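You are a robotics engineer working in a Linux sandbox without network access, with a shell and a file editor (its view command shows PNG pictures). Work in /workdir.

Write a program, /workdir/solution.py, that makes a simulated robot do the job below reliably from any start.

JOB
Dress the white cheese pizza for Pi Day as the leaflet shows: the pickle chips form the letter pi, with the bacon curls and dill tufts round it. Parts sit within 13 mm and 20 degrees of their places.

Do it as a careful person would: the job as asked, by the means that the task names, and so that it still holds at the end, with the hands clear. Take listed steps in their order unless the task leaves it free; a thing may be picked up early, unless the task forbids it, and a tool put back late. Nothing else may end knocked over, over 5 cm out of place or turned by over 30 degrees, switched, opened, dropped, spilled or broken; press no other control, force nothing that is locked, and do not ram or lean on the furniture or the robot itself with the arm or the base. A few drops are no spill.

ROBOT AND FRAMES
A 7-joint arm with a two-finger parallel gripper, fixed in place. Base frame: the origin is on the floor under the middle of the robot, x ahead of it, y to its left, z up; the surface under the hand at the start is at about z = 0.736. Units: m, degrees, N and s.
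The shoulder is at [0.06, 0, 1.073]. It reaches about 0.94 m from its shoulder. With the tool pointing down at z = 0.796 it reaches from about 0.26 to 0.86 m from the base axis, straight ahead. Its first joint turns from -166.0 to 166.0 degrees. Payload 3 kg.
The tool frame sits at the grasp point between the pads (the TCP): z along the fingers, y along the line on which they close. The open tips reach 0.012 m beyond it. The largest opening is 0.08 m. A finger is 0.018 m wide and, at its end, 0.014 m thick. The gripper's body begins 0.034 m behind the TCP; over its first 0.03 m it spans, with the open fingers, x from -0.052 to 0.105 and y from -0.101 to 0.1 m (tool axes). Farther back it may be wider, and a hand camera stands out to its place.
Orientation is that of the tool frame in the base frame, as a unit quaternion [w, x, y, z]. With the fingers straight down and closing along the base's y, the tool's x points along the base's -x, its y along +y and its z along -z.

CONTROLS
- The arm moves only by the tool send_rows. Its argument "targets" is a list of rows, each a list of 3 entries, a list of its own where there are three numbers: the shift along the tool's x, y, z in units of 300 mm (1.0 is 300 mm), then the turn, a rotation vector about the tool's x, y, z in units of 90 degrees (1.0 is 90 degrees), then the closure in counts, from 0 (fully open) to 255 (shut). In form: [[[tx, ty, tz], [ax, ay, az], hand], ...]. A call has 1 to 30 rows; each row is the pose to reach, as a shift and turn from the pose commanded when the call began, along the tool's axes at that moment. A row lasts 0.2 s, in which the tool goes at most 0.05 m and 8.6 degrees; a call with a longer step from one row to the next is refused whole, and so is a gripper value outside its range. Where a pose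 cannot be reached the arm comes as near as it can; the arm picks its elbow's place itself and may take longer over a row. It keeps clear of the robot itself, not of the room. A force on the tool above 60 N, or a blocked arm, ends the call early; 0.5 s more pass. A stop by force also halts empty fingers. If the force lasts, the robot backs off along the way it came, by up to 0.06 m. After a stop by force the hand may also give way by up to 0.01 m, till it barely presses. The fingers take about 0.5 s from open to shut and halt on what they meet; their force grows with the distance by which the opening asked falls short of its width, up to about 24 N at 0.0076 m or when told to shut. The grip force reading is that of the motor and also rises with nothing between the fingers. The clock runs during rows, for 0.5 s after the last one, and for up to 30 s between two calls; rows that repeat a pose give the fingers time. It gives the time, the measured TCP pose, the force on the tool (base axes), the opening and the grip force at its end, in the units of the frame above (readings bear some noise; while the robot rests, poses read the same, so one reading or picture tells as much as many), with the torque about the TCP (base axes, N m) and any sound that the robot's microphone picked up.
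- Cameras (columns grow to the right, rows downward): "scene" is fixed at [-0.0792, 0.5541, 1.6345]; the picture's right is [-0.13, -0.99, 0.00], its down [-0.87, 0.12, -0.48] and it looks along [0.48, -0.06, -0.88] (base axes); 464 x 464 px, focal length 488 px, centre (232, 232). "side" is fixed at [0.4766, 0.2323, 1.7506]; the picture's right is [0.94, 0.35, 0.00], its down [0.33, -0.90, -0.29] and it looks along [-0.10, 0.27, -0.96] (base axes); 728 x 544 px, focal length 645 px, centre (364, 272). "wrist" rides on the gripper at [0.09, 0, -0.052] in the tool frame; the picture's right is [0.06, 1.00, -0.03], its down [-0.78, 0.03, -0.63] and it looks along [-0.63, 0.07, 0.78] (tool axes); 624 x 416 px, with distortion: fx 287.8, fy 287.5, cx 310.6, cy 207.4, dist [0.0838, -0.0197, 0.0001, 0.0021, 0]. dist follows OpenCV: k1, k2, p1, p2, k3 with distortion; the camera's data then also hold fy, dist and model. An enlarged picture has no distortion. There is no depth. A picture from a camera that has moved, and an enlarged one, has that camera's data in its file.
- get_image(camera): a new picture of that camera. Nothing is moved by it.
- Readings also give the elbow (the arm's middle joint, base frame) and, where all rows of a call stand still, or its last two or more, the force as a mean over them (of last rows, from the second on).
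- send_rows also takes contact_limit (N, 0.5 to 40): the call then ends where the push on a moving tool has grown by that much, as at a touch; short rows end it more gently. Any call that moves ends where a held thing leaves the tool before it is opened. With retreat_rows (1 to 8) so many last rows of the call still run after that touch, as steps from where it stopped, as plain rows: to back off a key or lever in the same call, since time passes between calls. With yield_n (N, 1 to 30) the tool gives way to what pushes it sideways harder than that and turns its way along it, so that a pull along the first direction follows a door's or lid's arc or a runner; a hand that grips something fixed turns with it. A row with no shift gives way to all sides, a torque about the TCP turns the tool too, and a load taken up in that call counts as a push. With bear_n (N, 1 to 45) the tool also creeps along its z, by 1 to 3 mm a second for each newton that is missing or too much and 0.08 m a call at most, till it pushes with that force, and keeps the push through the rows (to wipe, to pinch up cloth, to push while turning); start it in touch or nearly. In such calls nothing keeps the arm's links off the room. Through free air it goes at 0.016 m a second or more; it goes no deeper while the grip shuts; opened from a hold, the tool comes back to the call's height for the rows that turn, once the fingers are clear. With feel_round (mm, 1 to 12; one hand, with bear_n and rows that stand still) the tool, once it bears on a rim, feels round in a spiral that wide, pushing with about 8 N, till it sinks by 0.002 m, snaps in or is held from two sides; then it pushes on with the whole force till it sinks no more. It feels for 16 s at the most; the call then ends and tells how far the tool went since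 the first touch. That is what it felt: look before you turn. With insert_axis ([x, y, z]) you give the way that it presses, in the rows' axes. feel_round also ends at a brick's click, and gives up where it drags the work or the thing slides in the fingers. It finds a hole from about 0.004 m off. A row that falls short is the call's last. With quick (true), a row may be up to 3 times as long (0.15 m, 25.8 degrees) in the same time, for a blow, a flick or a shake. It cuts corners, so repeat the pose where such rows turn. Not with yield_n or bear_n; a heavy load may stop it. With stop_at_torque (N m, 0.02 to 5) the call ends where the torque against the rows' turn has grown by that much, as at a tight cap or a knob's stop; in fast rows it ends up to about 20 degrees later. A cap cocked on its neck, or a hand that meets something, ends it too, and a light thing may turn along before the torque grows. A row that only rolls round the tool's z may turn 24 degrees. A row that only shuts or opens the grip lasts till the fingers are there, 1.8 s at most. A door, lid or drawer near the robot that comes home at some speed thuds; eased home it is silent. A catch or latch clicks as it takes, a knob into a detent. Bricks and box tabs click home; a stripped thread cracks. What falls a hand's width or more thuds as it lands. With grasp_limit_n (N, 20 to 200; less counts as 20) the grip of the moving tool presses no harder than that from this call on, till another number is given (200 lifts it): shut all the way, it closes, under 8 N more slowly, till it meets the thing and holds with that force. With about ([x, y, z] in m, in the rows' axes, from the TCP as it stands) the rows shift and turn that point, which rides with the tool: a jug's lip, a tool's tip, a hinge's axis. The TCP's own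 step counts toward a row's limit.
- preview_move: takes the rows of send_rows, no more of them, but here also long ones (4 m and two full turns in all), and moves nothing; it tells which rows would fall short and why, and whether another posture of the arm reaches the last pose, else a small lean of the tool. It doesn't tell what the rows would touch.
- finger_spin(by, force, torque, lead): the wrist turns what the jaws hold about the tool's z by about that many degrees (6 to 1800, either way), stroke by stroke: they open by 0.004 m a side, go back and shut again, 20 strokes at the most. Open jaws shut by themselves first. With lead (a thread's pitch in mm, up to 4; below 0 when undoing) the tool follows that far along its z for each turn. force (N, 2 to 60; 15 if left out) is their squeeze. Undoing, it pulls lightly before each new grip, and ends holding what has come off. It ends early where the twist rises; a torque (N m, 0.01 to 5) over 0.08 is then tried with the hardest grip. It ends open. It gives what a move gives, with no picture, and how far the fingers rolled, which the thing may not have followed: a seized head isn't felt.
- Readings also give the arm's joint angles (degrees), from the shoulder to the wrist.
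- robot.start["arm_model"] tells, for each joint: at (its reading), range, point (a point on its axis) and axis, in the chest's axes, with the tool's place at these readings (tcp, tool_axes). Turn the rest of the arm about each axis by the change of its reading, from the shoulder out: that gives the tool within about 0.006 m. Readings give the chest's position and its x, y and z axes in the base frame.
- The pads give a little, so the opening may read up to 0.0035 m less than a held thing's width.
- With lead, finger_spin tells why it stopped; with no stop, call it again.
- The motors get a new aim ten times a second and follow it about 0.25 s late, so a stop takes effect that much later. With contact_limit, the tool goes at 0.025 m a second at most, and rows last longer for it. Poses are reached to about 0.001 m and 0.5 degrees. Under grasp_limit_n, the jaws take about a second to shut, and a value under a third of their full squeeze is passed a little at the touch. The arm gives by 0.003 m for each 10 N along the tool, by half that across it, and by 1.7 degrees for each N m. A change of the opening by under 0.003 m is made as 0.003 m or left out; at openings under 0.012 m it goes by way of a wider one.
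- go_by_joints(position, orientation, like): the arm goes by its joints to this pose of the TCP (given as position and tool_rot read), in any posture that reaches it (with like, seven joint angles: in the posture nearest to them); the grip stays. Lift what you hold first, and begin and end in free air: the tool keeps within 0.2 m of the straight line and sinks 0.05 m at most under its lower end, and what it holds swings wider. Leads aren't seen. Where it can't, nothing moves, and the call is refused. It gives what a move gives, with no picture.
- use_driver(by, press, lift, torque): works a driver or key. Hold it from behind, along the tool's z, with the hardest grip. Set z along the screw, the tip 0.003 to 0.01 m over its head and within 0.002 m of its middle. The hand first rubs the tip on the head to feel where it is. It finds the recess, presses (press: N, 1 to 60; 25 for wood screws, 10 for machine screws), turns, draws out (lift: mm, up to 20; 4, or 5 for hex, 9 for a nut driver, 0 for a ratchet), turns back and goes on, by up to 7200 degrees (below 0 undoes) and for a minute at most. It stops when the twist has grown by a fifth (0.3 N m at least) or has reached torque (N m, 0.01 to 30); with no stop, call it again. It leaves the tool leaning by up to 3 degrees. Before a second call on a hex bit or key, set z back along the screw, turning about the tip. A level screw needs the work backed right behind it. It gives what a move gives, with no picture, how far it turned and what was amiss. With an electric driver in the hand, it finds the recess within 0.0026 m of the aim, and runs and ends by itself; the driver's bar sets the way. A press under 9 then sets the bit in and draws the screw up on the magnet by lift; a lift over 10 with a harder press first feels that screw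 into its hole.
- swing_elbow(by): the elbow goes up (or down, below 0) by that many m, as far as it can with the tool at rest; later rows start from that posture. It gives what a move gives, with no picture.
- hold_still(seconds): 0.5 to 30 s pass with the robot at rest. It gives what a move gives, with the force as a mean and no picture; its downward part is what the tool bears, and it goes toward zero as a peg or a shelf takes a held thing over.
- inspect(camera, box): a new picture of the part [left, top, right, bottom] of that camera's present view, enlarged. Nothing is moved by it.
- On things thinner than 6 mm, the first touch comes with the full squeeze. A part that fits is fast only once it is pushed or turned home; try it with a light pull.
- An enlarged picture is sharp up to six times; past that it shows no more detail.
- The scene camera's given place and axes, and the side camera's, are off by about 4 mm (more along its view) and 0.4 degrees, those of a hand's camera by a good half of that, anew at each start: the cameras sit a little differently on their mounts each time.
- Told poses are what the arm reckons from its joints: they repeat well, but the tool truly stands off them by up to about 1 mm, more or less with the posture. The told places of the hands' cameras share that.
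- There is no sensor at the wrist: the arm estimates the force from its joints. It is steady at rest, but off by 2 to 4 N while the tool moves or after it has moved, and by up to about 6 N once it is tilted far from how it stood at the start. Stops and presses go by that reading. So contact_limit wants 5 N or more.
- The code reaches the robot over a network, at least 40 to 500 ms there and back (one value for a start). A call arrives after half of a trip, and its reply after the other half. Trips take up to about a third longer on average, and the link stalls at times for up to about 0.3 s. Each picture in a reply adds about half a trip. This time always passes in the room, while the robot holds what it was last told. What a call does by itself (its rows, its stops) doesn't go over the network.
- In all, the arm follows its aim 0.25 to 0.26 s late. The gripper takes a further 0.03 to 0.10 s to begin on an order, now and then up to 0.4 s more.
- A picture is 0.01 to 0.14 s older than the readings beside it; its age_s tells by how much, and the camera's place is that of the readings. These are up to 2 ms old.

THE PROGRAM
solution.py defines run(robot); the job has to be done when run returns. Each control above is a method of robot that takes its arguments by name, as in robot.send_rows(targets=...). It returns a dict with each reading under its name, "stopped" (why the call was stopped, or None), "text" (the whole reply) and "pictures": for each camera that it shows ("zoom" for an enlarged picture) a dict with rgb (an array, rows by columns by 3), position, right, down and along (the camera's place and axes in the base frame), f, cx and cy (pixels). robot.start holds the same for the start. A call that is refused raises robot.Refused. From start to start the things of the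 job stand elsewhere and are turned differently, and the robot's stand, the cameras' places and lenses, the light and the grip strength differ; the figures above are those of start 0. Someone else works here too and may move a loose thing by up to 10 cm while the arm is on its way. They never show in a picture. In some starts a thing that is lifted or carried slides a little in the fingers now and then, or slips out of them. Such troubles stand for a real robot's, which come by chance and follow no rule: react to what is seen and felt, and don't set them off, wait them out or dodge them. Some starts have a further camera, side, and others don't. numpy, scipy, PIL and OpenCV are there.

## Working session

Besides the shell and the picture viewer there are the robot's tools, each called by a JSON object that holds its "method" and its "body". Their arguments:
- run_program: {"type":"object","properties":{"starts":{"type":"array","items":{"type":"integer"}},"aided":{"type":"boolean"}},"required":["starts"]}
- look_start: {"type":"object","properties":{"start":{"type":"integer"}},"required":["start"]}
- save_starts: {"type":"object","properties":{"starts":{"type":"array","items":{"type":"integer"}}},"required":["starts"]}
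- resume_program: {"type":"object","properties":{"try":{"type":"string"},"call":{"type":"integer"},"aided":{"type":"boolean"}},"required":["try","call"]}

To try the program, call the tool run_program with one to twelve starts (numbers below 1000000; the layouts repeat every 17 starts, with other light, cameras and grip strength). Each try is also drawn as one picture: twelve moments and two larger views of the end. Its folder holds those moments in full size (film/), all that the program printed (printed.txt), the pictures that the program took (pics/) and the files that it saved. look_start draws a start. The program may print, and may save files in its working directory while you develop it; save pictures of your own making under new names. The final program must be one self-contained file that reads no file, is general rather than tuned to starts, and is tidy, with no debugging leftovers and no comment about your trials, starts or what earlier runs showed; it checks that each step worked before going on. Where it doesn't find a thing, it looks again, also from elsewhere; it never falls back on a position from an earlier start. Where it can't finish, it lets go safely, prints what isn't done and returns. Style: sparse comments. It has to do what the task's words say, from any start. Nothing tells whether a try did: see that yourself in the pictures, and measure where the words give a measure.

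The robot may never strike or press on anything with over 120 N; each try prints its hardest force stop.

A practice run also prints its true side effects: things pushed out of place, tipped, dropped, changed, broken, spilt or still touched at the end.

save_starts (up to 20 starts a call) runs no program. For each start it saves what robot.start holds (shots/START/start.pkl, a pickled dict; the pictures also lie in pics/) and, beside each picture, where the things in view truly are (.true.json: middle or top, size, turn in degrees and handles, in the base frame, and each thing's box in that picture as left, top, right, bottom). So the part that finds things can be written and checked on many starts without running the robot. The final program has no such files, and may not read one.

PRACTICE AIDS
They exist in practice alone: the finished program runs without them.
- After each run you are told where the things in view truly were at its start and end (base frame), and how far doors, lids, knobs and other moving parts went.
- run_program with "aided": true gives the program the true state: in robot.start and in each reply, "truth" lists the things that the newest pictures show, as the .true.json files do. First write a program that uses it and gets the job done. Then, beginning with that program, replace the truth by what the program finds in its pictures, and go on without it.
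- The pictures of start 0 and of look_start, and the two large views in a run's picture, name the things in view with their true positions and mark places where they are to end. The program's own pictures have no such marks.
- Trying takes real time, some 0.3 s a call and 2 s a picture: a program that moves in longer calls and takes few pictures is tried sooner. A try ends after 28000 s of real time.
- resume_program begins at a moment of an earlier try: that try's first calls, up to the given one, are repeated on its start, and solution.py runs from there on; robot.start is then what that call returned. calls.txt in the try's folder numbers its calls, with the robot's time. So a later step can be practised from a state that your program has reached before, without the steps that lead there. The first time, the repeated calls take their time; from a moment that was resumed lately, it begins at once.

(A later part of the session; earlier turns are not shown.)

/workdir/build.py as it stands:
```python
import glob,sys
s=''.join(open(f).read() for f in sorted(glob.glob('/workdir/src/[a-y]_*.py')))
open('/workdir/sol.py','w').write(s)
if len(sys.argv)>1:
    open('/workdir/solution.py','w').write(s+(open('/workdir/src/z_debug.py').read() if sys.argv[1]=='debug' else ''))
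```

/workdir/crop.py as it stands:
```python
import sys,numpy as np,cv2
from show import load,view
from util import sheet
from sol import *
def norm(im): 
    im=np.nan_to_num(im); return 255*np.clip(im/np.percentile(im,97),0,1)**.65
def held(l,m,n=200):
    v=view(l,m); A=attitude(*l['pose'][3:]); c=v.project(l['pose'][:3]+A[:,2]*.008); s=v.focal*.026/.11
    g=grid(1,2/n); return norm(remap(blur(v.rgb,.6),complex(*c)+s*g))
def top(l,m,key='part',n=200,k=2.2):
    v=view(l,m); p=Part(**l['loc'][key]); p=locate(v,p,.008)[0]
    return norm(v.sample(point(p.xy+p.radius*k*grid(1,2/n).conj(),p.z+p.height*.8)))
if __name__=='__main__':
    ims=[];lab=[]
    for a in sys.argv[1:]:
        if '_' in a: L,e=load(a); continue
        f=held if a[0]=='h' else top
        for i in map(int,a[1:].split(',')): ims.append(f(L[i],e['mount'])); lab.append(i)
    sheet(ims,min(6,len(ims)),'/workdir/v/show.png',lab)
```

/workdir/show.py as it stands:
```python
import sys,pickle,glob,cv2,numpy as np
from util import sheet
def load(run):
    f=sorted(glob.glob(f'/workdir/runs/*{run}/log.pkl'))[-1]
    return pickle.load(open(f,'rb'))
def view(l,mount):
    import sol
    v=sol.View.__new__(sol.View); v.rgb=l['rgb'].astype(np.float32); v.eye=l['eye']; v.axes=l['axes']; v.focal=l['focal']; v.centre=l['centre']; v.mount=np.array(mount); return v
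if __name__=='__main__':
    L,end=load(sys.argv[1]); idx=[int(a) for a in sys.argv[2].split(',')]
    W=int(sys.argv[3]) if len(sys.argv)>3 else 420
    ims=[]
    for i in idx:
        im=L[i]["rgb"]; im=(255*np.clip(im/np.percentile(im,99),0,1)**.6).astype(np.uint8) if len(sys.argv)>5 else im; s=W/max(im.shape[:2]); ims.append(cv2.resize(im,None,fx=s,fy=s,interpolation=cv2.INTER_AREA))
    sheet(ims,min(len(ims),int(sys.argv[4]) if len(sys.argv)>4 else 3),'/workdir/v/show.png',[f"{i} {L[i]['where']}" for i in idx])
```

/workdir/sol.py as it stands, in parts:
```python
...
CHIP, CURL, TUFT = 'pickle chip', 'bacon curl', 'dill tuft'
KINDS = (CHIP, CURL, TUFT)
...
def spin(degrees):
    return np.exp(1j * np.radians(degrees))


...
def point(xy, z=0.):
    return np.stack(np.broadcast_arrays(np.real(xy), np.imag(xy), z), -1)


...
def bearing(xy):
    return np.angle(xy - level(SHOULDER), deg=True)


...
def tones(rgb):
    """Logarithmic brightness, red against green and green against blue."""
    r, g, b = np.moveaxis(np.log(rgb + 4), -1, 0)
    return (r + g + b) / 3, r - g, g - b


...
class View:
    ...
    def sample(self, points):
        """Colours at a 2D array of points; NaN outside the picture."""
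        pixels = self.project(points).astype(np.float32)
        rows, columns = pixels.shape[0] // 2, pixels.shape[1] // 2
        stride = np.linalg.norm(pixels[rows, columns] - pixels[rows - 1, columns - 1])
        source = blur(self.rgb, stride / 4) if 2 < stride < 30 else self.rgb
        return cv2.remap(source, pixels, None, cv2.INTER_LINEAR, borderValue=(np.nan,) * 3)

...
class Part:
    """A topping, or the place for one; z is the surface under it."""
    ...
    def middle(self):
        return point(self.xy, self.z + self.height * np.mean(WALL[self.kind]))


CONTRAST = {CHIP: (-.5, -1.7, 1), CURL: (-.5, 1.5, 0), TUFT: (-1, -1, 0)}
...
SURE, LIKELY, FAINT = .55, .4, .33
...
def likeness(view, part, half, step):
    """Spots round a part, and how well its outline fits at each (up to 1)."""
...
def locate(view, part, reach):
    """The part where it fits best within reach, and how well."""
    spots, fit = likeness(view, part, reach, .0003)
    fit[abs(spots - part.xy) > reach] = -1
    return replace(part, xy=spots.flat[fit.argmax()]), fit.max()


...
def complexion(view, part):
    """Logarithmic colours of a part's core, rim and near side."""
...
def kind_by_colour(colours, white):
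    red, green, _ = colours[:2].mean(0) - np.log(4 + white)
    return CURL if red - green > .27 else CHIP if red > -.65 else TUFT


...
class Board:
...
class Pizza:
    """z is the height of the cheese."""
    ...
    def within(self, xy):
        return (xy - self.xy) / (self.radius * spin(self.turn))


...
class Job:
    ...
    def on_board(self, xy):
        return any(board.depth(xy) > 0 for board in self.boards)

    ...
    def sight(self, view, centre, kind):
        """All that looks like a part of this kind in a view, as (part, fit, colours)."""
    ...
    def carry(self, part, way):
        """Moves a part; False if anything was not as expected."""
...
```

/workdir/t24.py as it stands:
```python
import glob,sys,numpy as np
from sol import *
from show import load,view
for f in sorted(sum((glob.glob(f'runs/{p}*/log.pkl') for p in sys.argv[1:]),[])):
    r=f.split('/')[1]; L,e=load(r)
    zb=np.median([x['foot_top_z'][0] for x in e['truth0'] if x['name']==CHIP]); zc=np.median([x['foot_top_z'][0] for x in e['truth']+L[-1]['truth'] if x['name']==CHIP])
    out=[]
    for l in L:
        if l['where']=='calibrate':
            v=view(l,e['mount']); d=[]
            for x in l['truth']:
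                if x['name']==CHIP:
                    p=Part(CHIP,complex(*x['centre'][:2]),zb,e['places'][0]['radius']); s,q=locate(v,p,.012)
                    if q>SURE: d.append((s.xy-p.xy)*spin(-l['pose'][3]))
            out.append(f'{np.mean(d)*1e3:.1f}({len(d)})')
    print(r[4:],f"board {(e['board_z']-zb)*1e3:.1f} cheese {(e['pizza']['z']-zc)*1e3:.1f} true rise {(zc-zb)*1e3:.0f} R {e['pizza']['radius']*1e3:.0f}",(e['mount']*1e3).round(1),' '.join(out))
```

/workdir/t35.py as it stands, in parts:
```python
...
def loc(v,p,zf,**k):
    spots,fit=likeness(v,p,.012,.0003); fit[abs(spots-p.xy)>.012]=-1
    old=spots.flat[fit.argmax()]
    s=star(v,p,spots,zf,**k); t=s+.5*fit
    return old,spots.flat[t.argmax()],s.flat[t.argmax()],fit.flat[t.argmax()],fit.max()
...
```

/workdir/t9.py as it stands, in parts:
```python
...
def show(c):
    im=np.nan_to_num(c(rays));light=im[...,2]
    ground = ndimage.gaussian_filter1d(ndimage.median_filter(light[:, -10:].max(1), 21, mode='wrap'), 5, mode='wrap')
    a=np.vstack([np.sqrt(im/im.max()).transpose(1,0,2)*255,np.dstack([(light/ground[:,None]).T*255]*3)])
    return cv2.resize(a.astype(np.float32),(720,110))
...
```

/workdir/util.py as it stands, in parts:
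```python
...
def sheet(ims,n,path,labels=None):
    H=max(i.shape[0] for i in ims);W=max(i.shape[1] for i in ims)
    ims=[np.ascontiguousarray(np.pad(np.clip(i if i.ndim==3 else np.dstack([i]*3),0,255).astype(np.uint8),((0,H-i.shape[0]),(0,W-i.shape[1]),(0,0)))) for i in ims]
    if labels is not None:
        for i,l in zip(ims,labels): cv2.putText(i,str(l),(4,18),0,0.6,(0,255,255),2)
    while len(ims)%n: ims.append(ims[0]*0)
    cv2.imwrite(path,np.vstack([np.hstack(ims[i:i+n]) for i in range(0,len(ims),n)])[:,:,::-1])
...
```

View /workdir/v/show.png

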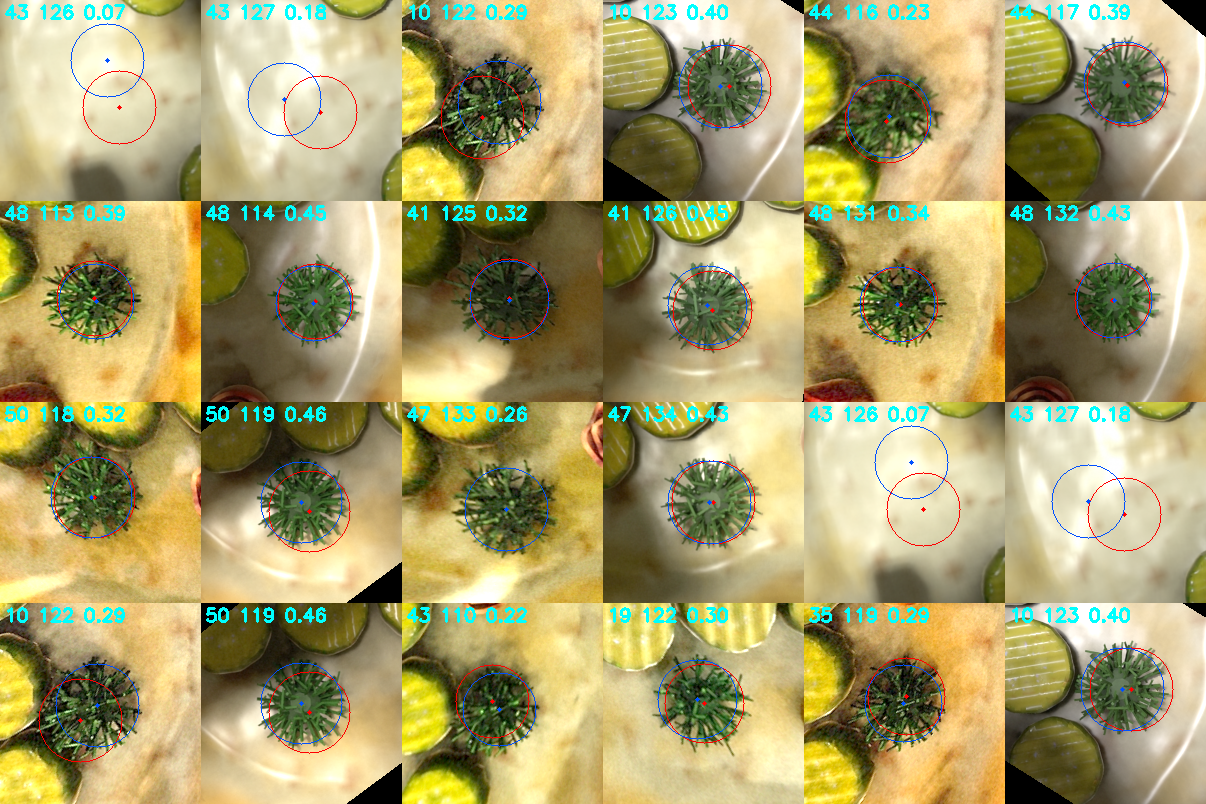

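```bash
cd /workdir && cat > t37.py <<'E'
from t35 import *
E=[]
for f in sorted(sum((glob.glob(f'runs/{a}*/log.pkl') for a in ('040','041','042')),[])):
    r=f.split('/')[1]; L,e=load(r)
    for i,l in enumerate(L):
        if l['where']=='pick' and l['loc']['part']['kind']==TUFT and not l['held'] and l['loc']['part']['turn'] is not None:
            p=Part(**l['loc']['part'])
            if abs(p.xy-e['pizza']['xy'])>.15:
                a=loc(view(l,e['mount']),p,.275); E.append(((a[1]-a[0])*1e3,p.turn,l['pose'][3],l['pose'][4]))
E=np.array(E); d=E[:,0]
A=np.stack([spin(E[:,1].real),spin(E[:,2].real)],1); c=np.linalg.lstsq(A,d,rcond=None)[0]; print(len(d),c,np.round(np.sort(abs(d))[-6:],1),np.std(d-A@c))
E
python t37.py; cat > t38.py <<'E'
import sys,numpy as np
from show import load,view
from sol import *
L,e=load('042_start10')
j=Job.__new__(Job); j.pizza=Pizza(**e['pizza']); j.boards=[Board(**b) for b in e['boards']]; j.board_z=e['board_z']
rad={p['kind']:p['radius'] for p in e['places']}; j.radius=lambda k:rad[k]
white=np.mean([b.white for b in j.boards],0)
S=[i for i,l in enumerate(L) if l['where']=='survey']
out=spin(bearing(j.pizza.xy)); cs=j.pizza.xy+np.array([0,-.03+.34j,-.03-.34j])*out
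seen=[s for i,c in zip(S[:3],cs) for s in j.sight(view(L[i],e['mount']),c,CHIP)]
look=np.median([c for p,f,c in seen if f>SURE and j.on_board(p.xy)],0)
for i in (142,145,159,162,165,168):
    v=view(L[i],e['mount']); seen=list(j.sight(v,j.pizza.xy,CHIP)); s=f'V{i}'
    for x in L[i]['truth']:
        if x['name']==CHIP:
            xy=complex(*x['centre'][:2]); m=[q for q in seen if abs(q[0].xy-xy)<.008]
            if m:
                d=m[0][2]-look; s+=f' {m[0][1]:.2f}/{abs(d-.7*d.mean()).mean():.2f}'
            else:
                p,f=locate(v,Part(CHIP,xy,j.pizza.z,rad[CHIP]),.003); s+=f' [{np.round(xy,3)} {f:.2f} {kind_by_colour(complexion(v,p),white)}]'
    print(s)
E
python t38.py
```

```text
60 [-0.2160482 +0.39583779j -0.14734496+0.06438388j] [1.3 1.5 1.5 2.  2.2 2.4] 0.7576372669570044
V142 0.85/0.07 0.85/0.08 0.85/0.07 0.86/0.05 0.85/0.10 [(0.6+0.446j) 0.37 pickle chip] 0.86/0.07 0.85/0.07 0.87/0.07 0.84/0.09 0.86/0.08 0.87/0.06 0.75/0.09
V145 0.84/0.06 0.81/0.07 0.83/0.08 0.85/0.09 0.81/0.09 0.40/0.18 0.71/0.08 0.84/0.10 0.77/0.08 0.86/0.07 0.85/0.09 0.85/0.07 0.85/0.08
V159 0.85/0.05 0.85/0.06 0.86/0.10 0.86/0.08 0.85/0.10 [(0.6+0.446j) 0.34 pickle chip] 0.86/0.07 0.85/0.09 0.87/0.06 0.86/0.08 0.86/0.07 0.87/0.05 0.74/0.07
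V162 0.83/0.06 0.81/0.08 0.83/0.07 0.84/0.07 0.81/0.09 [(0.6+0.446j) 0.39 pickle chip] 0.71/0.09 0.84/0.08 0.78/0.08 0.86/0.08 0.84/0.09 0.85/0.06 0.85/0.08
V165 0.86/0.06 0.83/0.07 0.73/0.08 0.85/0.05 0.87/0.09 [(0.6+0.446j) 0.39 pickle chip] 0.86/0.07 0.85/0.10 0.85/0.10 0.67/0.12 0.86/0.07 0.72/0.14 0.67/0.09
V168 [(0.584+0.502j) 0.00 dill tuft] [(0.608+0.475j) 0.00 dill tuft] 0.70/0.09 [(0.583+0.347j) 0.00 dill tuft] 0.82/0.10 [(0.6+0.446j) 0.00 dill tuft] [(0.594+0.413j) 0.00 dill tuft] [(0.505+0.468j) 0.00 dill tuft] [(0.588+0.38j) 0.00 dill tuft] [(0.557+0.389j) 0.00 dill tuft] [(0.535+0.454j) 0.00 dill tuft] [(0.525+0.394j) 0.23 dill tuft] [(0.568+0.447j) 0.00 dill tuft]
```

```bash
cd /workdir && cat > t39.py <<'E'
import sys,numpy as np,cv2
from show import load,view
from util import sheet
from sol import *
from crop import norm
L,e=load(sys.argv[1]); ims=[];lab=[]; rad={p['kind']:p['radius'] for p in e['places']}
for i in map(int,sys.argv[3].split(',')):
    l=L[i]; v=view(l,e['mount']); p=Part(CHIP,complex(sys.argv[2]),e['pizza']['z'],rad[CHIP])
    s,f=locate(v,p,.006); print(i,np.round(s.xy,4),round(f,2))
    spots,fit=likeness(v,p,.012,.0003)
    rgb=v.sample(point(spots,p.middle[2])); im=np.ascontiguousarray(norm(rgb).astype(np.uint8))
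    c=(s.xy-spots[0,0])/.0003; cv2.circle(im,(int(c.real),int(c.imag)),int(p.radius/.0003),(255,0,0),1)
    sh=np.nan_to_num(np.tensordot(CONTRAST[p.kind],tones(rgb),1)); sh=(sh-sh[sh!=0].min())/np.ptp(sh[sh!=0])
    ims.append(np.vstack([im,np.dstack([np.clip(sh,0,1)*255]*3).astype(np.uint8),np.dstack([np.clip(fit,0,1)*255]*3).astype(np.uint8)])); lab.append(i)
sheet(ims,len(ims),'v/show.png',lab)
E
python t39.py 042_start10 .6+.446j 142,159,165,148,141
```

```text
142 (0.6042+0.4478j) 0.6
159 (0.6048+0.4484j) 0.57
165 (0.6039+0.4475j) 0.55
148 (0.6024+0.4466j) 0.59
141 (0.603+0.4469j) 0.82
```

View /workdir/v/show.png

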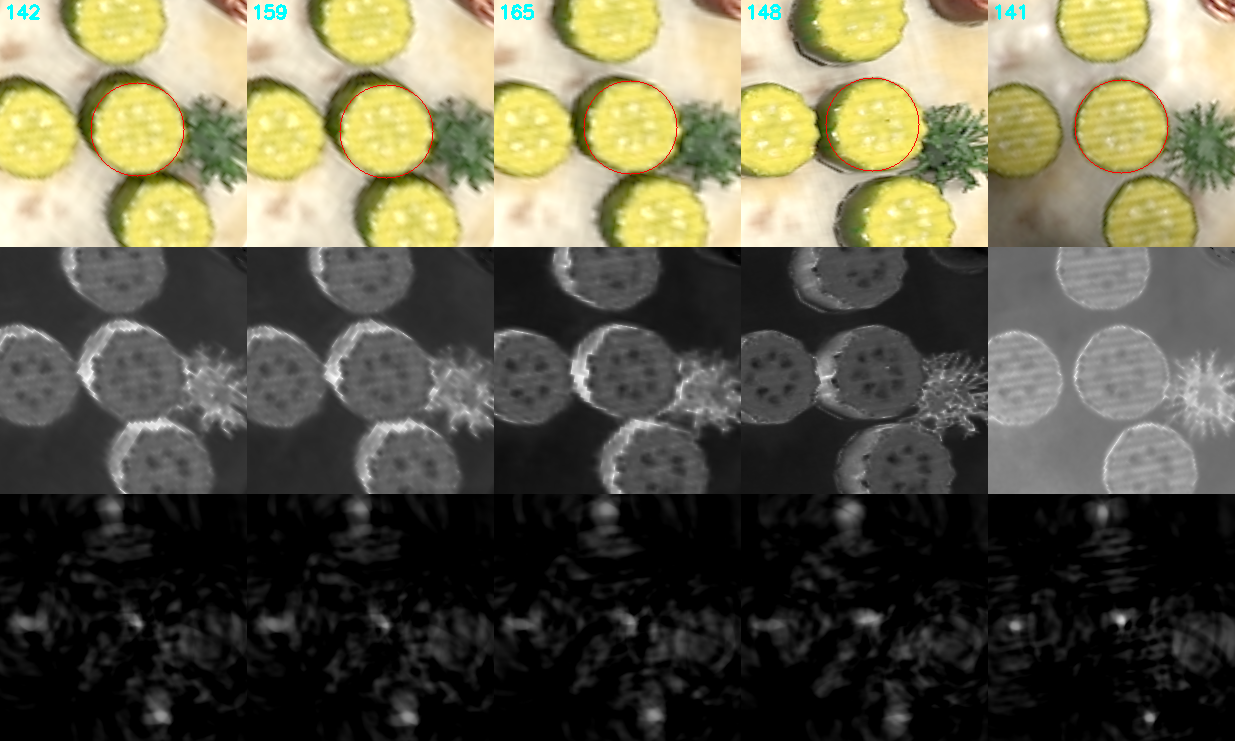

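```bash
cd /workdir && cat > t40.py <<'E'
import sys,glob,numpy as np
from show import load
from sol import *
rows=[]
for f in sorted(sum((glob.glob(f'runs/{a}*/log.pkl') for a in sys.argv[1:]),[])):
    r=f.split('/')[1]; L,e=load(r); pz=Pizza(**e['pizza']); c=pz.xy; prev=None
    if r=='041_start48': continue
    for i,l in enumerate(L):
        T=np.array([complex(*x['centre'][:2]) for x in l['truth'] or [] if x['name'] in KINDS and abs(complex(*x['centre'][:2])-c)<.13])
        if prev is not None and len(T)>2 and len(prev)>2 and l['where']=='carry' and not l['held']:
            d=np.array([t-prev[abs(prev-t).argmin()] for t in T]); d=d[abs(d)<.012]
            g=Part(**l['loc']['goal']); yaw,tilt=l['pose'][3:]
            if abs(g.xy-c)<.15:
                corner=complex(.009,g.radius+.002+.014); cs=g.xy+spin(yaw)*np.array([corner,-corner,corner.conjugate(),-corner.conjugate()])
                k=abs(cs-c).argmax()
                out=(d.mean()/np.sign(g.xy-c)).real*1e3
                rows.append((abs(cs[k]-c)/pz.radius,f"{r[4:]} V{i} {g.kind[-4:]} R{pz.radius:.3f} r{abs(g.xy-c)/pz.radius:.2f} dirP{np.angle(pz.within(cs[k]),deg=True):.0f} tilt{tilt:.0f} out{out:.1f}"+' ***'*int(out>.25)))
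        prev=T
for a,s in sorted(rows)[::-1][:60]: print(f'{a:.3f}',s)
E
python t40.py 040 041 042
```

```text
0.781 start43 V123 tuft R0.138 r0.57 dirP119 tilt0 out-0.2
0.779 start48 V137 tuft R0.139 r0.57 dirP119 tilt-0 out1.0 ***
0.777 start9 V113 tuft R0.138 r0.57 dirP119 tilt-0 out0.0
0.775 start49 V120 tuft R0.138 r0.57 dirP118 tilt0 out0.0
0.774 start35 V119 tuft R0.143 r0.57 dirP120 tilt0 out0.0
0.773 start43 V110 tuft R0.137 r0.56 dirP119 tilt-0 out0.0
0.769 start19 V122 tuft R0.146 r0.57 dirP119 tilt-0 out0.0
0.768 start10 V122 tuft R0.154 r0.57 dirP121 tilt1 out2.7 ***
0.767 start50 V118 tuft R0.149 r0.57 dirP118 tilt-0 out0.0
0.767 start44 V116 tuft R0.154 r0.57 dirP120 tilt-0 out0.0
0.766 start41 V125 tuft R0.148 r0.57 dirP119 tilt0 out0.0
0.766 start48 V167 tuft R0.139 r0.57 dirP54 tilt0 out0.0
0.762 start46 V143 tuft R0.139 r0.55 dirP119 tilt-0 out0.5 ***
0.762 start40 V113 tuft R0.157 r0.57 dirP119 tilt0 out0.0
0.760 start47 V116 tuft R0.155 r0.57 dirP119 tilt0 out0.2
0.760 start45 V113 tuft R0.146 r0.56 dirP117 tilt-0 out1.4 ***
0.759 start47 V133 tuft R0.155 r0.56 dirP119 tilt-0 out0.0
0.749 start45 V125 tuft R0.146 r0.57 dirP-83 tilt-0 out-0.0
0.744 start42 V122 tuft R0.139 r0.56 dirP-82 tilt-0 out-0.0
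0.744 start43 V113 tuft R0.138 r0.60 dirP75 tilt0 out-0.0
0.743 start48 V131 tuft R0.139 r0.60 dirP73 tilt-0 out-0.1
0.743 start43 V126 tuft R0.137 r0.54 dirP-93 tilt-23 out-0.0
0.743 start9 V123 tuft R0.138 r0.60 dirP74 tilt0 out0.0
0.742 start19 V116 tuft R0.146 r0.61 dirP72 tilt-0 out0.0
0.742 start10 V138 tuft R0.154 r0.56 dirP-83 tilt-28 out1.6 ***
0.741 start43 V120 tuft R0.137 r0.59 dirP74 tilt-0 out-0.0
0.740 start35 V125 tuft R0.143 r0.56 dirP-83 tilt0 out-0.0
0.739 start49 V114 tuft R0.138 r0.61 dirP73 tilt-0 out0.0
0.738 start50 V146 tuft R0.149 r0.56 dirP-82 tilt-0 out-0.0
0.737 start45 V87 curl R0.146 r0.58 dirP-28 tilt0 out0.0
0.736 start35 V113 tuft R0.143 r0.59 dirP74 tilt0 out0.0
0.736 start44 V122 tuft R0.154 r0.60 dirP76 tilt7 out0.0
0.735 start40 V125 tuft R0.157 r0.56 dirP-83 tilt0 out-0.0
0.735 start45 V119 tuft R0.146 r0.61 dirP71 tilt-0 out0.0
0.735 start46 V149 tuft R0.139 r0.59 dirP73 tilt-0 out0.0
0.734 start47 V128 tuft R0.155 r0.56 dirP-83 tilt-0 out-0.0
0.733 start42 V84 curl R0.139 r0.54 dirP-20 tilt0 out-0.0
0.733 start46 V127 curl R0.139 r0.54 dirP-155 tilt0 out-0.0
0.733 start47 V145 tuft R0.155 r0.56 dirP-83 tilt0 out-0.0
0.733 start44 V128 tuft R0.154 r0.56 dirP-84 tilt-28 out0.2
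0.732 start48 V162 tuft R0.139 r0.61 dirP44 tilt0 out0.0
0.732 start10 V93 curl R0.154 r0.58 dirP-26 tilt0 out0.1
0.730 start19 V87 curl R0.146 r0.57 dirP-26 tilt0 out-0.1
0.730 start46 V155 tuft R0.139 r0.54 dirP-82 tilt-0 out-0.0
0.730 start50 V124 tuft R0.149 r0.59 dirP74 tilt-0 out0.0
0.729 start41 V131 tuft R0.148 r0.59 dirP74 tilt-0 out0.0
0.728 start42 V110 tuft R0.139 r0.59 dirP106 tilt0 out0.0
0.728 start40 V119 tuft R0.157 r0.59 dirP73 tilt-0 out0.0
0.727 start43 V129 tuft R0.138 r0.53 dirP-84 tilt-23 out0.7 ***
0.726 start47 V139 tuft R0.155 r0.59 dirP73 tilt0 out0.0
0.726 start44 V31 chip R0.154 r0.53 dirP144 tilt0 out0.2
0.724 start42 V116 tuft R0.139 r0.60 dirP73 tilt0 out0.0
0.723 start47 V122 tuft R0.155 r0.59 dirP74 tilt0 out0.0
0.722 start40 V87 curl R0.157 r0.57 dirP-25 tilt0 out0.0
0.722 start49 V126 tuft R0.138 r0.53 dirP-84 tilt13 out-0.0
0.721 start41 V137 tuft R0.148 r0.54 dirP-85 tilt-18 out-0.0
0.720 start9 V129 tuft R0.138 r0.53 dirP-85 tilt-23 out0.8 ***
0.719 start44 V87 curl R0.154 r0.57 dirP-25 tilt0 out0.0
0.719 start50 V87 curl R0.149 r0.57 dirP-26 tilt-0 out0.1
0.718 start10 V132 tuft R0.154 r0.59 dirP73 tilt-0 out0.0
```

```bash
cd /workdir && for a in "042_start10 122" "041_start44 116" "042_start10 138" "041_start44 128" "042_start48 137" "042_start43 123" "042_start9 113" "041_start43 110" "042_start9 129" "042_start43 129" "041_start43 126" "041_start45 113" "041_start46 143"; do set -- $a; echo $1 $2 $(grep -B3 "locate\[carry\] V$2 " runs/$1/trace.txt | grep -E "lower|set_hand|feel" | cut -c1-75 | tr -s ' '); done; python t24.py 04 | cut -c1-150
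```

```text
042_start10 122 lower [ 0.6314 0.4521 0.7928 127.3788 0. ] -> -0. #360 set_hand w29.4/29.8 f0.0 F[-1. 0. -0.] q[ 34 53 6 80 -6 47
041_start44 116 lower [ 0.6302 0.4469 0.7944 127.2034 0. ] -> True #340 set_hand w29.3/29.2 f0.2 F[ 0. -0. 0.] q[ 34 52 6 82 -7 46
042_start10 138 lower [ 0.4605 0.4405 0.7876 126.5062 -28. ] -> 0.0005 #413 set_hand w29.4/29.8 f0.0 F[-1. -0. 1.] q[ 63 39 -10 108 -28 47
041_start44 128 lower [ 0.46 0.4386 0.7892 126.3334 -28. ] -> True #378 set_hand w29.3/29.2 f0.0 F[ 0. -0. 1.] q[ 68 39 -16 109 -24 45
042_start48 137 lower [ 0.5228 0.5956 0.7809 -4.4297 0. ] -> 0.0007 #391 set_hand w27.2/27.0 f0.3 F[ 1. -1. 3.] q[ 66 62 -20 68 22 54
042_start43 123 lower [ 0.6687 0.4491 0.786 116.1241 0. ] -> 0.0003 #358 set_hand w26.9/26.7 f0.0 F[0. 0. 0.] q[ 29 60 11 68 -12 53 -74
042_start9 113 lower [ 0.6693 0.4496 0.787 117.6188 0. ] -> 0.0002 #325 set_hand w25.9/26.4 f0.1 F[1. 1. 1.] q[ 31 60 8 68 -8 53 -78
041_start43 110 lower [ 0.6681 0.4503 0.7888 117.6245 0. ] -> True #318 set_hand w26.9/26.7 f0.0 F[ 1. 0. -1.] q[ 31 60 8 68 -10 53
042_start9 129 lower [ 0.5226 0.4665 0.7802 115.0754 -23. ] -> 0.0004 #376 set_hand w25.9/26.4 f0.1 F[-1. -1. 0.] q[ 55 48 -6 91 -20 54
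042_start43 129 lower [ 0.5208 0.4635 0.7815 111.0899 -23. ] -> -0.0006 #376 set_hand w26.9/26.7 f0.0 F[ 1. -1. 2.] q[ 53 48 -5 90 -20 55
041_start43 126 lower [ 0.5234 0.4648 0.7844 79.0975 -23. ] -> True #369 set_hand w26.5/26.7 f0.0 F[ 1. -0. 1.] q[ 50 53 -2 79 -10 69
041_start45 113 lower [ 0.4614 0.5811 0.785 201.0754 0. ] -> True #332 set_hand w28.2/28.2 f0.0 F[ 1. 1. -0.] q[ 40 52 18 86 -20
041_start46 143 lower [ 0.4531 0.564 0.7959 56.4985 0. ] -> True #398 set_hand w26.9/26.7 f0.0 F[-0. 0. -2.] q[58 46 -4 93 4 42 -4]
start35 board 0.5 cheese -0.5 true rise 21 R 143 [ 0.8  0.6 -0.8 -0.4  5.2 -7.3] 0.8-0.5j(13) 0.6+0.1j(10) 0.3-0.5j(12) 0.7+0.2j(11) -0.2+0.1j(10)
start40 board 0.9 cheese 0.4 true rise 22 R 157 [ 0.7 -1.  -5.3 -3.7 -3.7 -1. ] 1.9-1.6j(13) 2.2+0.2j(10) 1.4-1.7j(12) 0.2+0.8j(11) -0.7-0.4j(11)
start41 board -0.1 cheese -0.1 true rise 20 R 148 [ 0.2 -1.7  2.4 -1.5 -0.4  1.5] -0.2+1.1j(13) -1.2-0.2j(9) -0.4+1.1j(12) 0.4-1.1j(11) 0.5+0.2j(10)
start42 board 0.4 cheese 0.2 true rise 19 R 139 [ 0.7 -1.4  1.8 -3.7  2.5 -1.2] 0.5-0.0j(13) 0.2+0.1j(11) 0.1-0.0j(12) 0.7-0.1j(11) 0.2-0.2j(11)
start43 board -0.4 cheese 0.0 true rise 19 R 137 [ 0.3 -2.9 -2.3 -2.1 -0.4 -3.8] -0.5+0.1j(13) -0.4-0.3j(11) -0.6+0.1j(12) 0.0+0.1j(12) -0.2+0.3j(11)
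start44 board -0.3 cheese -0.4 true rise 21 R 154 [ 0.1 -0.5  0.4 -0.6  3.2 -4.8] 0.0-1.8j(13) 1.8-0.1j(10) -0.2-1.7j(12) -0.3+1.7j(11) -1.9+0.2j(10)
start45 board 0.2 cheese -0.4 true rise 20 R 146 [ 0.9 -1.2  2.6 -0.4 -2.3  2.9] 0.4-0.3j(13) 0.1+0.1j(10) 0.1-0.1j(12) -0.2+0.2j(11) -0.1-0.3j(10)
start46 board 0.1 cheese -1.0 true rise 19 R 139 [ 1.1  1.2 -2.5 -4.5  3.4 -2.6] 0.6+0.6j(13) -0.5+0.3j(10) 0.4+0.6j(12) 0.1-0.8j(11) 0.9-0.2j(11)
start47 board 0.4 cheese -0.7 true rise 22 R 155 [-1.6  1.8 -3.4  1.6  0.8 -5.6] 1.1+0.2j(13) 0.0+0.3j(10) 0.6+0.2j(12) -0.1-0.3j(11) 0.2-0.3j(10)
start48 board -0.2 cheese -3.4 true rise 19 R 140 [ 0.2 -0.3 -0.   0.9  0.  -1.7] -0.1+0.2j(13) -0.2+0.5j(11) -0.5-0.0j(12) 0.1-0.9j(11) -0.4+0.5j(10)
start49 board 0.8 cheese -0.7 true rise 20 R 138 [ 0.6  0.4 -0.2 -1.9  2.8  0.2] 0.6+0.4j(13) -0.0-0.3j(11) 0.1+0.5j(12) 0.6-0.3j(11) 0.7+0.2j(11)
start50 board -0.3 cheese -0.7 true rise 21 R 149 [ 2.4 -1.5  2.2 -5.8 -2.7 -3.4] 0.1-0.1j(13) -0.4-0.1j(11) -0.0+0.1j(13) -0.3+0.1j(12) -0.5-0.0j(10)
start10 board -0.1 cheese -0.6 true rise 21 R 154 [ 1.  -2.1 -4.5  6.3 -6.   9. ] 1.2+0.3j(13) -0.5+0.9j(8) 1.1+0.2j(12) -1.2-0.4j(11) 0.4-1.1j(9)
start19 board -0.3 cheese -0.7 true rise 20 R 146 [ 1.  -1.3 -4.5 -1.   1.2  0.2] -0.2+0.7j(13) -0.9-0.1j(10) -0.6+0.6j(12) 0.1-0.7j(11) 0.4+0.2j(10)
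start43 board -0.5 cheese -1.4 true rise 19 R 138 [ 0.2 -2.7 -2.  -0.3 -0.2 -4. ] -0.8+0.1j(13) -0.6-0.3j(11) -0.7-0.0j(12) -0.1+0.2j(12) -0.3+0.3j(11
start47 board 0.3 cheese -0.3 true rise 22 R 155 [-1.8  1.7 -3.5  1.5  2.2 -5.2] 0.7+0.2j(13) 0.2+0.3j(10) 0.3+0.4j(12) -0.3-0.4j(11) 0.1-0.4j(10)
start48 board -0.3 cheese -0.6 true rise 19 R 139 [-0.1 -0.5  0.6  0.3  1.  -1.9] -0.6+0.2j(13) 0.0+0.1j(11) -1.0+0.3j(12) 0.2-1.0j(11) -0.6+0.5j(10)
start9 board 0.0 cheese -0.3 true rise 19 R 138 [ 2.  -0.1 -0.5 -3.7  1.4  0.2] 0.1-0.7j(13) 0.5-0.1j(10) -0.0-0.8j(12) -0.0+0.7j(11) -0.8+0.1j(11)
```

```bash
cd /workdir && python tr.py 042_start48 | cut -c1-260 | grep -n -E "tuft|NO" | head -40; python t31.py 042_start48 .574+.535j 130 160 >/dev/null
```

```text
12:examine  <chip .524,.548 tNone> @333s V62:.30/12 EXAMINE-NO CARRY-NO
31:examine  <tuft .706,.308 tNone> @648s V127:.90/4
32:C tuft .709,.306 t153 > .574,.535 c4.1 y15>170 drop4 @652s V128:.89/1 f9.4 V129:.13/6 V131:.84/2
33:examine  <tuft .573,.536 tNone> @680s V132:.87/2
34:examine  <tuft .763,.341 tNone> @682s V133:.88/4
35:C tuft .765,.337 t104 > .522,.595 c6.8 y152>-4 drop4 @686s V134:.88/1 f10.4 V135:.09/11 V137:.83/3
36:examine  <tuft .525,.595 tNone> @712s V138:.89/1
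37:examine  <tuft .821,.379 tNone> @717s V139:.89/4
38:C tuft .824,.377 t322 > .433,.479 c8.3 y192>178 tilt-23 @721s V140:.89/1 short2 f6.8 V141:.07/12 V143:.87/6
39:examine  <tuft .427,.477 tNone> @746s V144:.89/2
44:examine  <tuft .427,.478 t303> @779s V156:.88/1
45:examine  <tuft .578,.545 tNone> @782s V157:.89/2
46:examine  <tuft .529,.603 tNone> @784s V158:.89/2
47:C tuft .580,.545 t303 > .576,.533 c50.0 y12>18 @787s V159:.84/1 #443set_hand:LEFT V160:.01/11 V162:.81/8
48:examine  <tuft .576,.526 tNone> @812s V163:.86/2
49:C tuft .574,.525 t282 > .570,.533 c52.3 y32>59 drop4 @816s V164:.80/1 f7.7 V165:-0.06/11 V167:.82/4
50:examine  <tuft .566,.535 tNone> @840s V168:.85/3
55:examine  <tuft .427,.478 t302> @875s V180:.88/1
56:examine  <tuft .528,.603 tNone> @878s V181:.89/2
57:examine  <tuft .566,.535 t318> @880s V182:.85/2
```

View /workdir/v/show.png

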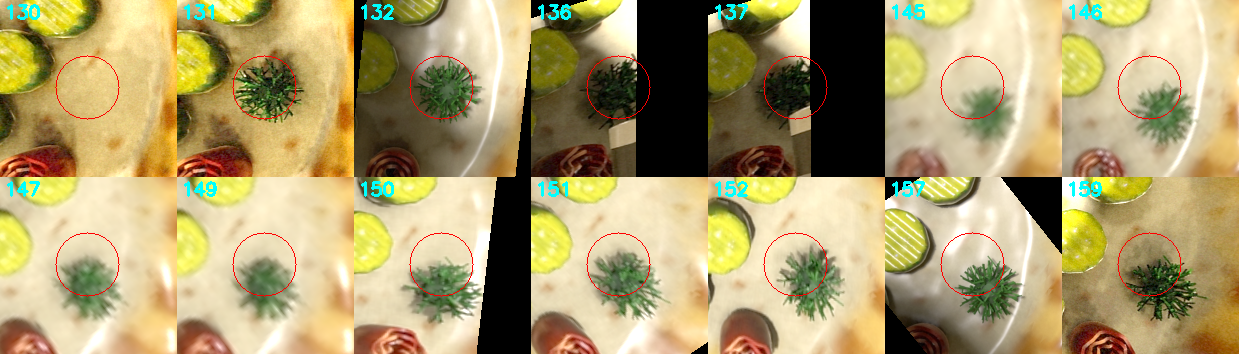

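```bash
cd /workdir && grep -n "V140 " -A16 runs/042_start48/trace.txt | cut -c1-170; python - <<'E'
import sys,numpy as np
sys.path.insert(0,'/workdir')
from show import load
L,e=load('042_start48'); print(e['pizza'])
for a,b in((136,137),(142,143),(143,146)):
    A=[x for x in L[a]['truth']]; s=''
    for x in L[b]['truth']:
        m=min(A,key=lambda y:np.linalg.norm(np.subtract(y['centre'],x['centre']))); d=np.round(np.subtract(x['centre'],m['centre'])*1e3).astype(int)
        if d.any(): s+=f" {x['name'][-4:]}{x['centre'][:2]}{d}{x['yaw']-m['yaw']:.0f}"
    print(a,b,s)
E
python show.py 042_start48 142,143,146 420 3 g
```

```text
285:    locate[pick] V140 fit 0.89 off -0.9+0.0j
286-  lower  [  0.8191   0.376    0.7537 192.2472 -23.    ] -> 0.0015
287-    #402 set_hand w20.3/18.5 f6.8 F[1. 0. 5.] q[  24   76    5   49  -18   33 -155]  
288-    locate[pick] V141 fit 0.07 off 10.2+6.3j
289-  pick  <tuft 0.8246,0.3770 z0.7407 t322> 192.2472 -23 -> True
290-  pizza_stayed  V142 0.4336+0.479j -> True
291-  lower  [  0.4289   0.4791   0.7739 178.2472 -23.    ] -> 0.0009
292-    #409 set_hand w27.2/27.0 f0.1 F[-1. -2.  3.] q[ 74  38 -21 120 -30  14 -91]  
293-    locate[carry] V143 fit 0.87 off -6.3-1.2j
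294-> examine  <tuft 0.4273,0.4778 z0.7594 tNone> @746s
295-    locate[examine] V144 fit 0.89 off 1.5+0.3j
296-  examine  -> True
297-  carry  -> True
298-> review  @748s
299-  measure_pizza  -> V146 <pizza 0.4924,0.5224 z0.7594 R0.1388 t309.0>
300-  survey  -> None parts [13, 3, 3] unknown 4 boards 2 mount [-0.0001 -0.0005  0.0006  0.0003  0.001  -0.0019]
301-> examine  <curl 0.5264,0.4537 z0.7594 tNone> @770s
{'xy': np.complex128(0.49265000000000003+0.5223500000000001j), 'z': np.float64(0.7594000000000001), 'radius': np.float64(0.13878585426520462), 'turn': 309.0}
136 137  chip[0.459, 0.597][1 1 0]0 chip[0.492, 0.596][1 1 0]0 chip[0.483, 0.443][1 1 0]0 chip[0.46, 0.536][0 1 0]0 chip[0.471, 0.473][1 1 0]0 chip[0.432, 0.523][0 1 0]0 chip[0.561, 0.498][1 1 0]0 chip[0.542, 0.526][0 1 0]0 chip[0.526, 0.55][1 1 0]-1 chip[0.484, 0.552][0 1 0]1 chip[0.496, 0.492][0 1 0]0 chip[0.517, 0.51][1 1 0]0 curl[0.526, 0.455][0 1 0]0 curl[0.553, 0.57][0 1 0]0
142 143  chip[0.482, 0.443][-1  0  0]0 chip[0.46, 0.537][0 1 0]0 chip[0.47, 0.474][-1  1  0]0 chip[0.506, 0.571][-1  0  0]0 chip[0.56, 0.497][-1 -1  0]0 chip[0.542, 0.525][ 0 -1  0]0 chip[0.525, 0.55][-1  0  0]1 chip[0.516, 0.509][-1 -1  0]-1 curl[0.526, 0.454][ 0 -1  0]0 curl[0.552, 0.569][-1 -1  0]1 curl[0.421, 0.556][-1 -1  0]1
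143 146 
```

View /workdir/v/show.png

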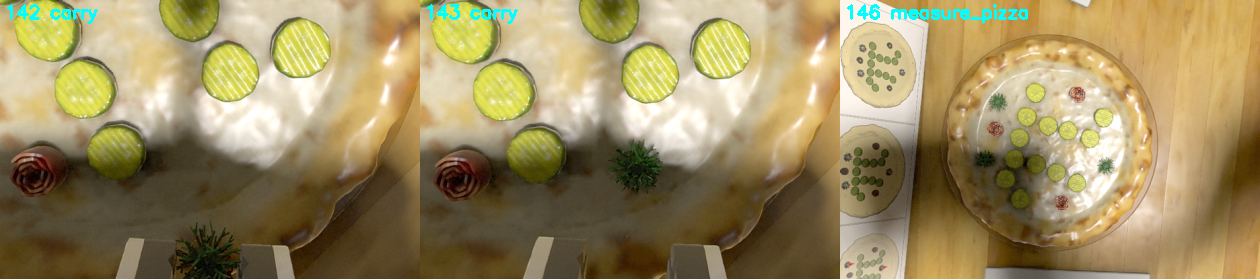

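```bash
cd /workdir && cat > t41.py <<'E'
from t35 import *
import re
K={(d['run'],d['i']):d for d in D}; rows=[]
for d in D:
    if d['l']['where']=='carry' and (d['run'],d['i']+1) in K:
        x=K[d['run'],d['i']+1]; xy=loc(view(x['l'],x['mount']),Part(**x['p']),.3)[1]
        t=open(f"runs/{d['run']}/trace.txt").read(); t=t[:t.index(f"locate[carry] V{d['i']} ")]; m=re.findall(r'> carry.* t(\S+)> <.* c(\S+) y(\S+)>\S+ tilt(\S+) drop(\d+)',t)[-1]
        e=(xy-d['p']['xy'])*spin(-d['l']['pose'][3])*1e3
        fl=-1 if m[0]=='None' else (float(m[2])-float(m[0]))%180
        rows.append((bool(d['on']),int(m[3]),int(m[4]),f"{e.real:.0f}{e.imag:+.0f}j/{fl:.0f}"))
import itertools
for k,g in itertools.groupby(sorted(rows),key=lambda r:r[:3]): print(k,*[r[3] for r in g])
E
python t41.py
```

```text
(False, -7, 0) -0+0j/45
(False, 7, 0) -0-1j/47 -1-1j/47 2-0j/47
(True, -28, 5) 0-0j/46 0-1j/47
(True, -23, 0) -1-0j/44 2-1j/50 5+1j/50
(True, -23, 4) -1+5j/8 1+1j/40
(True, -18, 0) 0+0j/42
(True, 0, 0) -1+1j/47 -1-1j/52 -1-2j/50 -4+0j/49 -4+0j/51 -4+1j/50 -5-0j/48 2-0j/51
(True, 0, 4) -0-0j/46 -1+0j/48 -1-1j/42 -1-1j/47 -2+1j/47 -2-0j/43 -2-1j/48 -2-2j/41 -3+0j/47 -3+0j/47 -3-0j/45 0+0j/45 0+0j/48 0+1j/42 0-1j/41 0-1j/43 0-2j/41 1+0j/40 1+1j/45 1-1j/136 2+1j/48 3+1j/47
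(True, 0, 5) -0-0j/42 -1+2j/42 -1-0j/45 -3+1j/47 -4-2j/46 -5-1j/47 -7+0j/48 1+0j/42 1-0j/47 1-1j/41 1-1j/47 2-0j/48 2-1j/40
(True, 7, 0) -2-1j/42
(True, 13, 0) 1+1j/47
(True, 18, 0) -2-0j/48
```

```bash
cd /workdir && for r in runs/042_*; do grep -B3 -A1 -E "^  lower .* -?(7|13|18|23|28|33|38)\. +\]" $r/trace.txt | grep -E "lower|#" | cut -c1-130 | tr -s ' ' | sed "s/^/${r: -2}/"; done
```

```text
10 lower [ 0.3522 0.7573 0.7637 54.871 7. ] -> -0.
10 #229 set_hand w26.3/26.0 f0.0 F[ 0. -2. 0.] q[ 62 75 16 45 -21 55 21] 
10 lower [ 0.3346 0.561 0.7652 49.8869 7. ] -> -0.
10 #235 set_hand w32.2/32.6 f0.0 F[ 0. 0. -0.] q[ 50 41 13 112 -25 23 32] 
10 lower [ 0.8483 0.3147 0.7635 183.7182 -23. ] -> 0.001
10 #305 set_hand w23.0/20.1 f6.7 F[-0. -1. 2.] q[ 16 77 12 47 -29 37 -146] 
10 lower [ 0.7312 0.2172 0.765 179.8733 -23. ] -> -0.0003
10 #311 set_hand w27.7/27.3 f0.0 F[-0. 1. -1.] q[ 14 48 1 101 -38 11 -128] 
10 lower [ 0.8361 0.2136 0.7662 161.3478 -7. ] -> -0.
10 #371 set_hand w22.4/20.4 f5.6 F[-0. -1. -0.] q[ 12 72 8 49 -14 54 -139] 
10 lower [ 0.7356 0.2158 0.7677 163.6507 -7. ] -> 0.0003
10 #377 set_hand w29.4/29.8 f0.1 F[-1. -1. -1.] q[ 12 51 7 90 -16 34 -134] 
10 #403 feel w33.6/33.6 f0.1 F[-2. -1. -1.] q[ 7 79 20 48 -30 29 -170] ODD ["stopped in row 6: the force on the tool c
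10 #405 feel w33.6/33.6 f0.0 F[-2. 0. -4.] q[ 6 79 21 48 -30 28 -171] ODD ["stopped in row 4: the force on the tool c
10 lower [ 0.8802 0.2582 0.7622 199.5062 -28. ] -> 0.0027
10 #406 set_hand w22.4/20.4 f3.5 F[-2. 1. -4.] q[ 6 79 21 48 -30 28 -170] 
10 lower [ 0.4605 0.4405 0.7876 126.5062 -28. ] -> 0.0005
10 #413 set_hand w29.4/29.8 f0.0 F[-1. -0. 1.] q[ 63 39 -10 108 -28 47 -50] 
19 lower [ 0.3637 0.7291 0.7615 109.3205 7. ] -> -0.0006
19 #220 set_hand w24.7/24.2 f1.9 F[-0. 2. 1.] q[ 55 70 20 58 -18 49 -37] 
19 lower [ 0.4544 0.4982 0.7826 86.3205 7. ] -> 0.001
19 #227 set_hand w30.8/30.7 f0.1 F[1. 0. 1.] q[ 34 40 17 111 -14 26 -27] 
19 lower [ 0.7774 0.4159 0.7609 171.9172 -18. ] -> 0.0005
19 #283 set_hand w20.5/18.5 f10.0 F[1. 2. 5.] q[ 30 75 3 47 -21 45 -128] 
19 lower [ 0.657 0.3288 0.7624 170.6935 -18. ] -> 0.0002
19 #289 set_hand w25.5/25.7 f0.1 F[0. 2. 1.] q[ 31 46 -2 103 -29 20 -115] 
19 lower [ 0.8155 0.3641 0.7618 19.6888 18. ] -> 0.0005
19 #367 set_hand w21.3/19.1 f11.0 F[-4. 1. 1.] q[ 33 76 -14 48 16 39 1] 
19 lower [ 0.4721 0.4054 0.7829 43.6888 18. ] -> 0.0002
19 #374 set_hand w28.1/27.9 f0.0 F[-1. 1. -1.] q[ 49 32 -2 130 17 0 -12] 
43 lower [0.832 0.2351 0.7628 2.8197 7. ] -> 0.0003
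43 #336 set_hand w20.0/18.2 f12.4 F[1. 0. 0.] q[ 23 72 -10 51 10 50 11] 
43 lower [0.7318 0.2075 0.7643 3.1313 7. ] -> -0.0001
43 #342 set_hand w26.9/26.7 f0.0 F[-0. -1. 0.] q[ 28 50 -12 93 13 31 6] 
43 lower [ 0.8583 0.2914 0.7595 214.0899 -23. ] -> 0.0017
43 #369 set_hand w20.0/18.2 f12.5 F[-1. 0. 4.] q[ 6 80 28 47 -29 36 -187] 
43 lower [ 0.5208 0.4635 0.7815 111.0899 -23. ] -> -0.0006
43 #376 set_hand w26.9/26.7 f0.0 F[ 1. -1. 2.] q[ 53 48 -5 90 -20 55 -48] 
48 lower [ 0.7946 0.4207 0.7547 163.6202 -33. ] -> 0.0015
48 #318 set_hand w19.6/17.9 f9.7 F[0. 0. 3.] q[ 39 80 -14 44 -21 39 -111] 
48 lower [ 0.6532 0.3625 0.7562 165.2615 -33. ] -> 0.0008
48 #324 set_hand w24.7/24.8 f0.0 F[2. 1. 0.] q[ 56 52 -26 102 -34 12 -90] 
48 lower [ 0.8191 0.376 0.7537 192.2472 -23. ] -> 0.0015
48 #402 set_hand w20.3/18.5 f6.8 F[1. 0. 5.] q[ 24 76 5 49 -18 33 -155] 
48 lower [ 0.4289 0.4791 0.7739 178.2472 -23. ] -> 0.0009
48 #409 set_hand w27.2/27.0 f0.1 F[-1. -2. 3.] q[ 74 38 -21 120 -30 14 -91] 
t9 lower [0.8324 0.2347 0.7633 2.82 7. ] -> -0.0007
t9 #336 set_hand w20.0/17.9 f9.8 F[-0. 0. 2.] q[ 24 73 -13 50 12 51 11] 
t9 lower [0.7335 0.2071 0.7648 3.0634 7. ] -> -0.
t9 #342 set_hand w25.9/26.4 f0.2 F[-1. 1. -1.] q[ 28 50 -12 93 13 31 7] 
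t9 lower [ 0.858 0.2907 0.76 218.0754 -23. ] -> 0.0016
t9 #369 set_hand w20.0/17.9 f6.4 F[-0. 0. 3.] q[ 5 81 30 46 -29 37 -193] 
t9 lower [ 0.5226 0.4665 0.7802 115.0754 -23. ] -> 0.0004
t9 #376 set_hand w25.9/26.4 f0.1 F[-1. -1. 0.] q[ 55 48 -6 91 -20 54 -51] 
```

```bash
cd /workdir && cat xb.py; ls *.py | tr '\n' ' '; grep -n "" runs/042_start10/calls.txt | sed -n '378,386p' | cut -c1-120; grep -n "touch" runs/042_start10/trace.txt; ls runs | tail -8
```

```text
# xb.py RUN body.py : experiment = program + debug wrapper + restored state + body(job, robot)
import sys,os,numpy as np
from show import load
os.system('python build.py debug')
L,e=load(sys.argv[1]); p=e['pizza']
s=open('solution.py').read()+f'''
def restore(robot):
    r0 = dict(robot.hold_still(seconds=.5)); r0['pictures'] = robot.get_image(camera='wrist')['pictures']; robot.start = r0
    j = Job(robot); j.arm.mount[:] = {list(map(float,e['mount']))}; j.board_z = {float(e['board_z'])}
    j.pizza = Pizza({complex(p['xy'])}, {float(p['z'])}, {float(p['radius'])}, {float(p['turn'])})
    j.arm.rise(.9); j.read_leaflet(); j.measure_pizza(); j.survey(); j.steps = j.sequence(list(KINDS))
    return j
def _run(robot): body(restore(robot), robot)
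'''+open(sys.argv[2]).read()
open('solution.py','w').write(s)
base_x.py base_y.py build.py collect.py crop.py ed.py ev.py grips.py show.py sol.py solution.py t1.py t10.py t11.py t12.py t13.py t14.py t15.py t16.py t17.py t18.py t19.py t2.py t20.py t21.py t22.py t23.py t24.py t25.py t26.py t27.py t28.py t29.py t3.py t30.py t31.py t32.py t33.py t34.py t35.py t36.py t37.py t38.py t39.py t4.py t40.py t41.py t5.py t6.py t7.py t8.py t9.py t_coarse.py t_dill.py t_outline.py t_outline2.py tr.py util.py x1.py x2.py x3.py x3a.py x_grip.py x_grip2.py x_head.py x_ref.py xb.py 378:378 705.9 s send_rows
379:379 706.3 s inspect
380:380 708.2 s send_rows
381:381 708.6 s inspect
382:382 714.8 s send_rows
383:383 715.2 s inspect
384:384 717.5 s send_rows
385:385 719.5 s send_rows
386:386 721.1 s send_rows
7:  touch  0.4487+0.655j 0.7566 -> 0.7499
041_start49
041_start50
042_start10
042_start19
042_start43
042_start47
042_start48
042_start9
```

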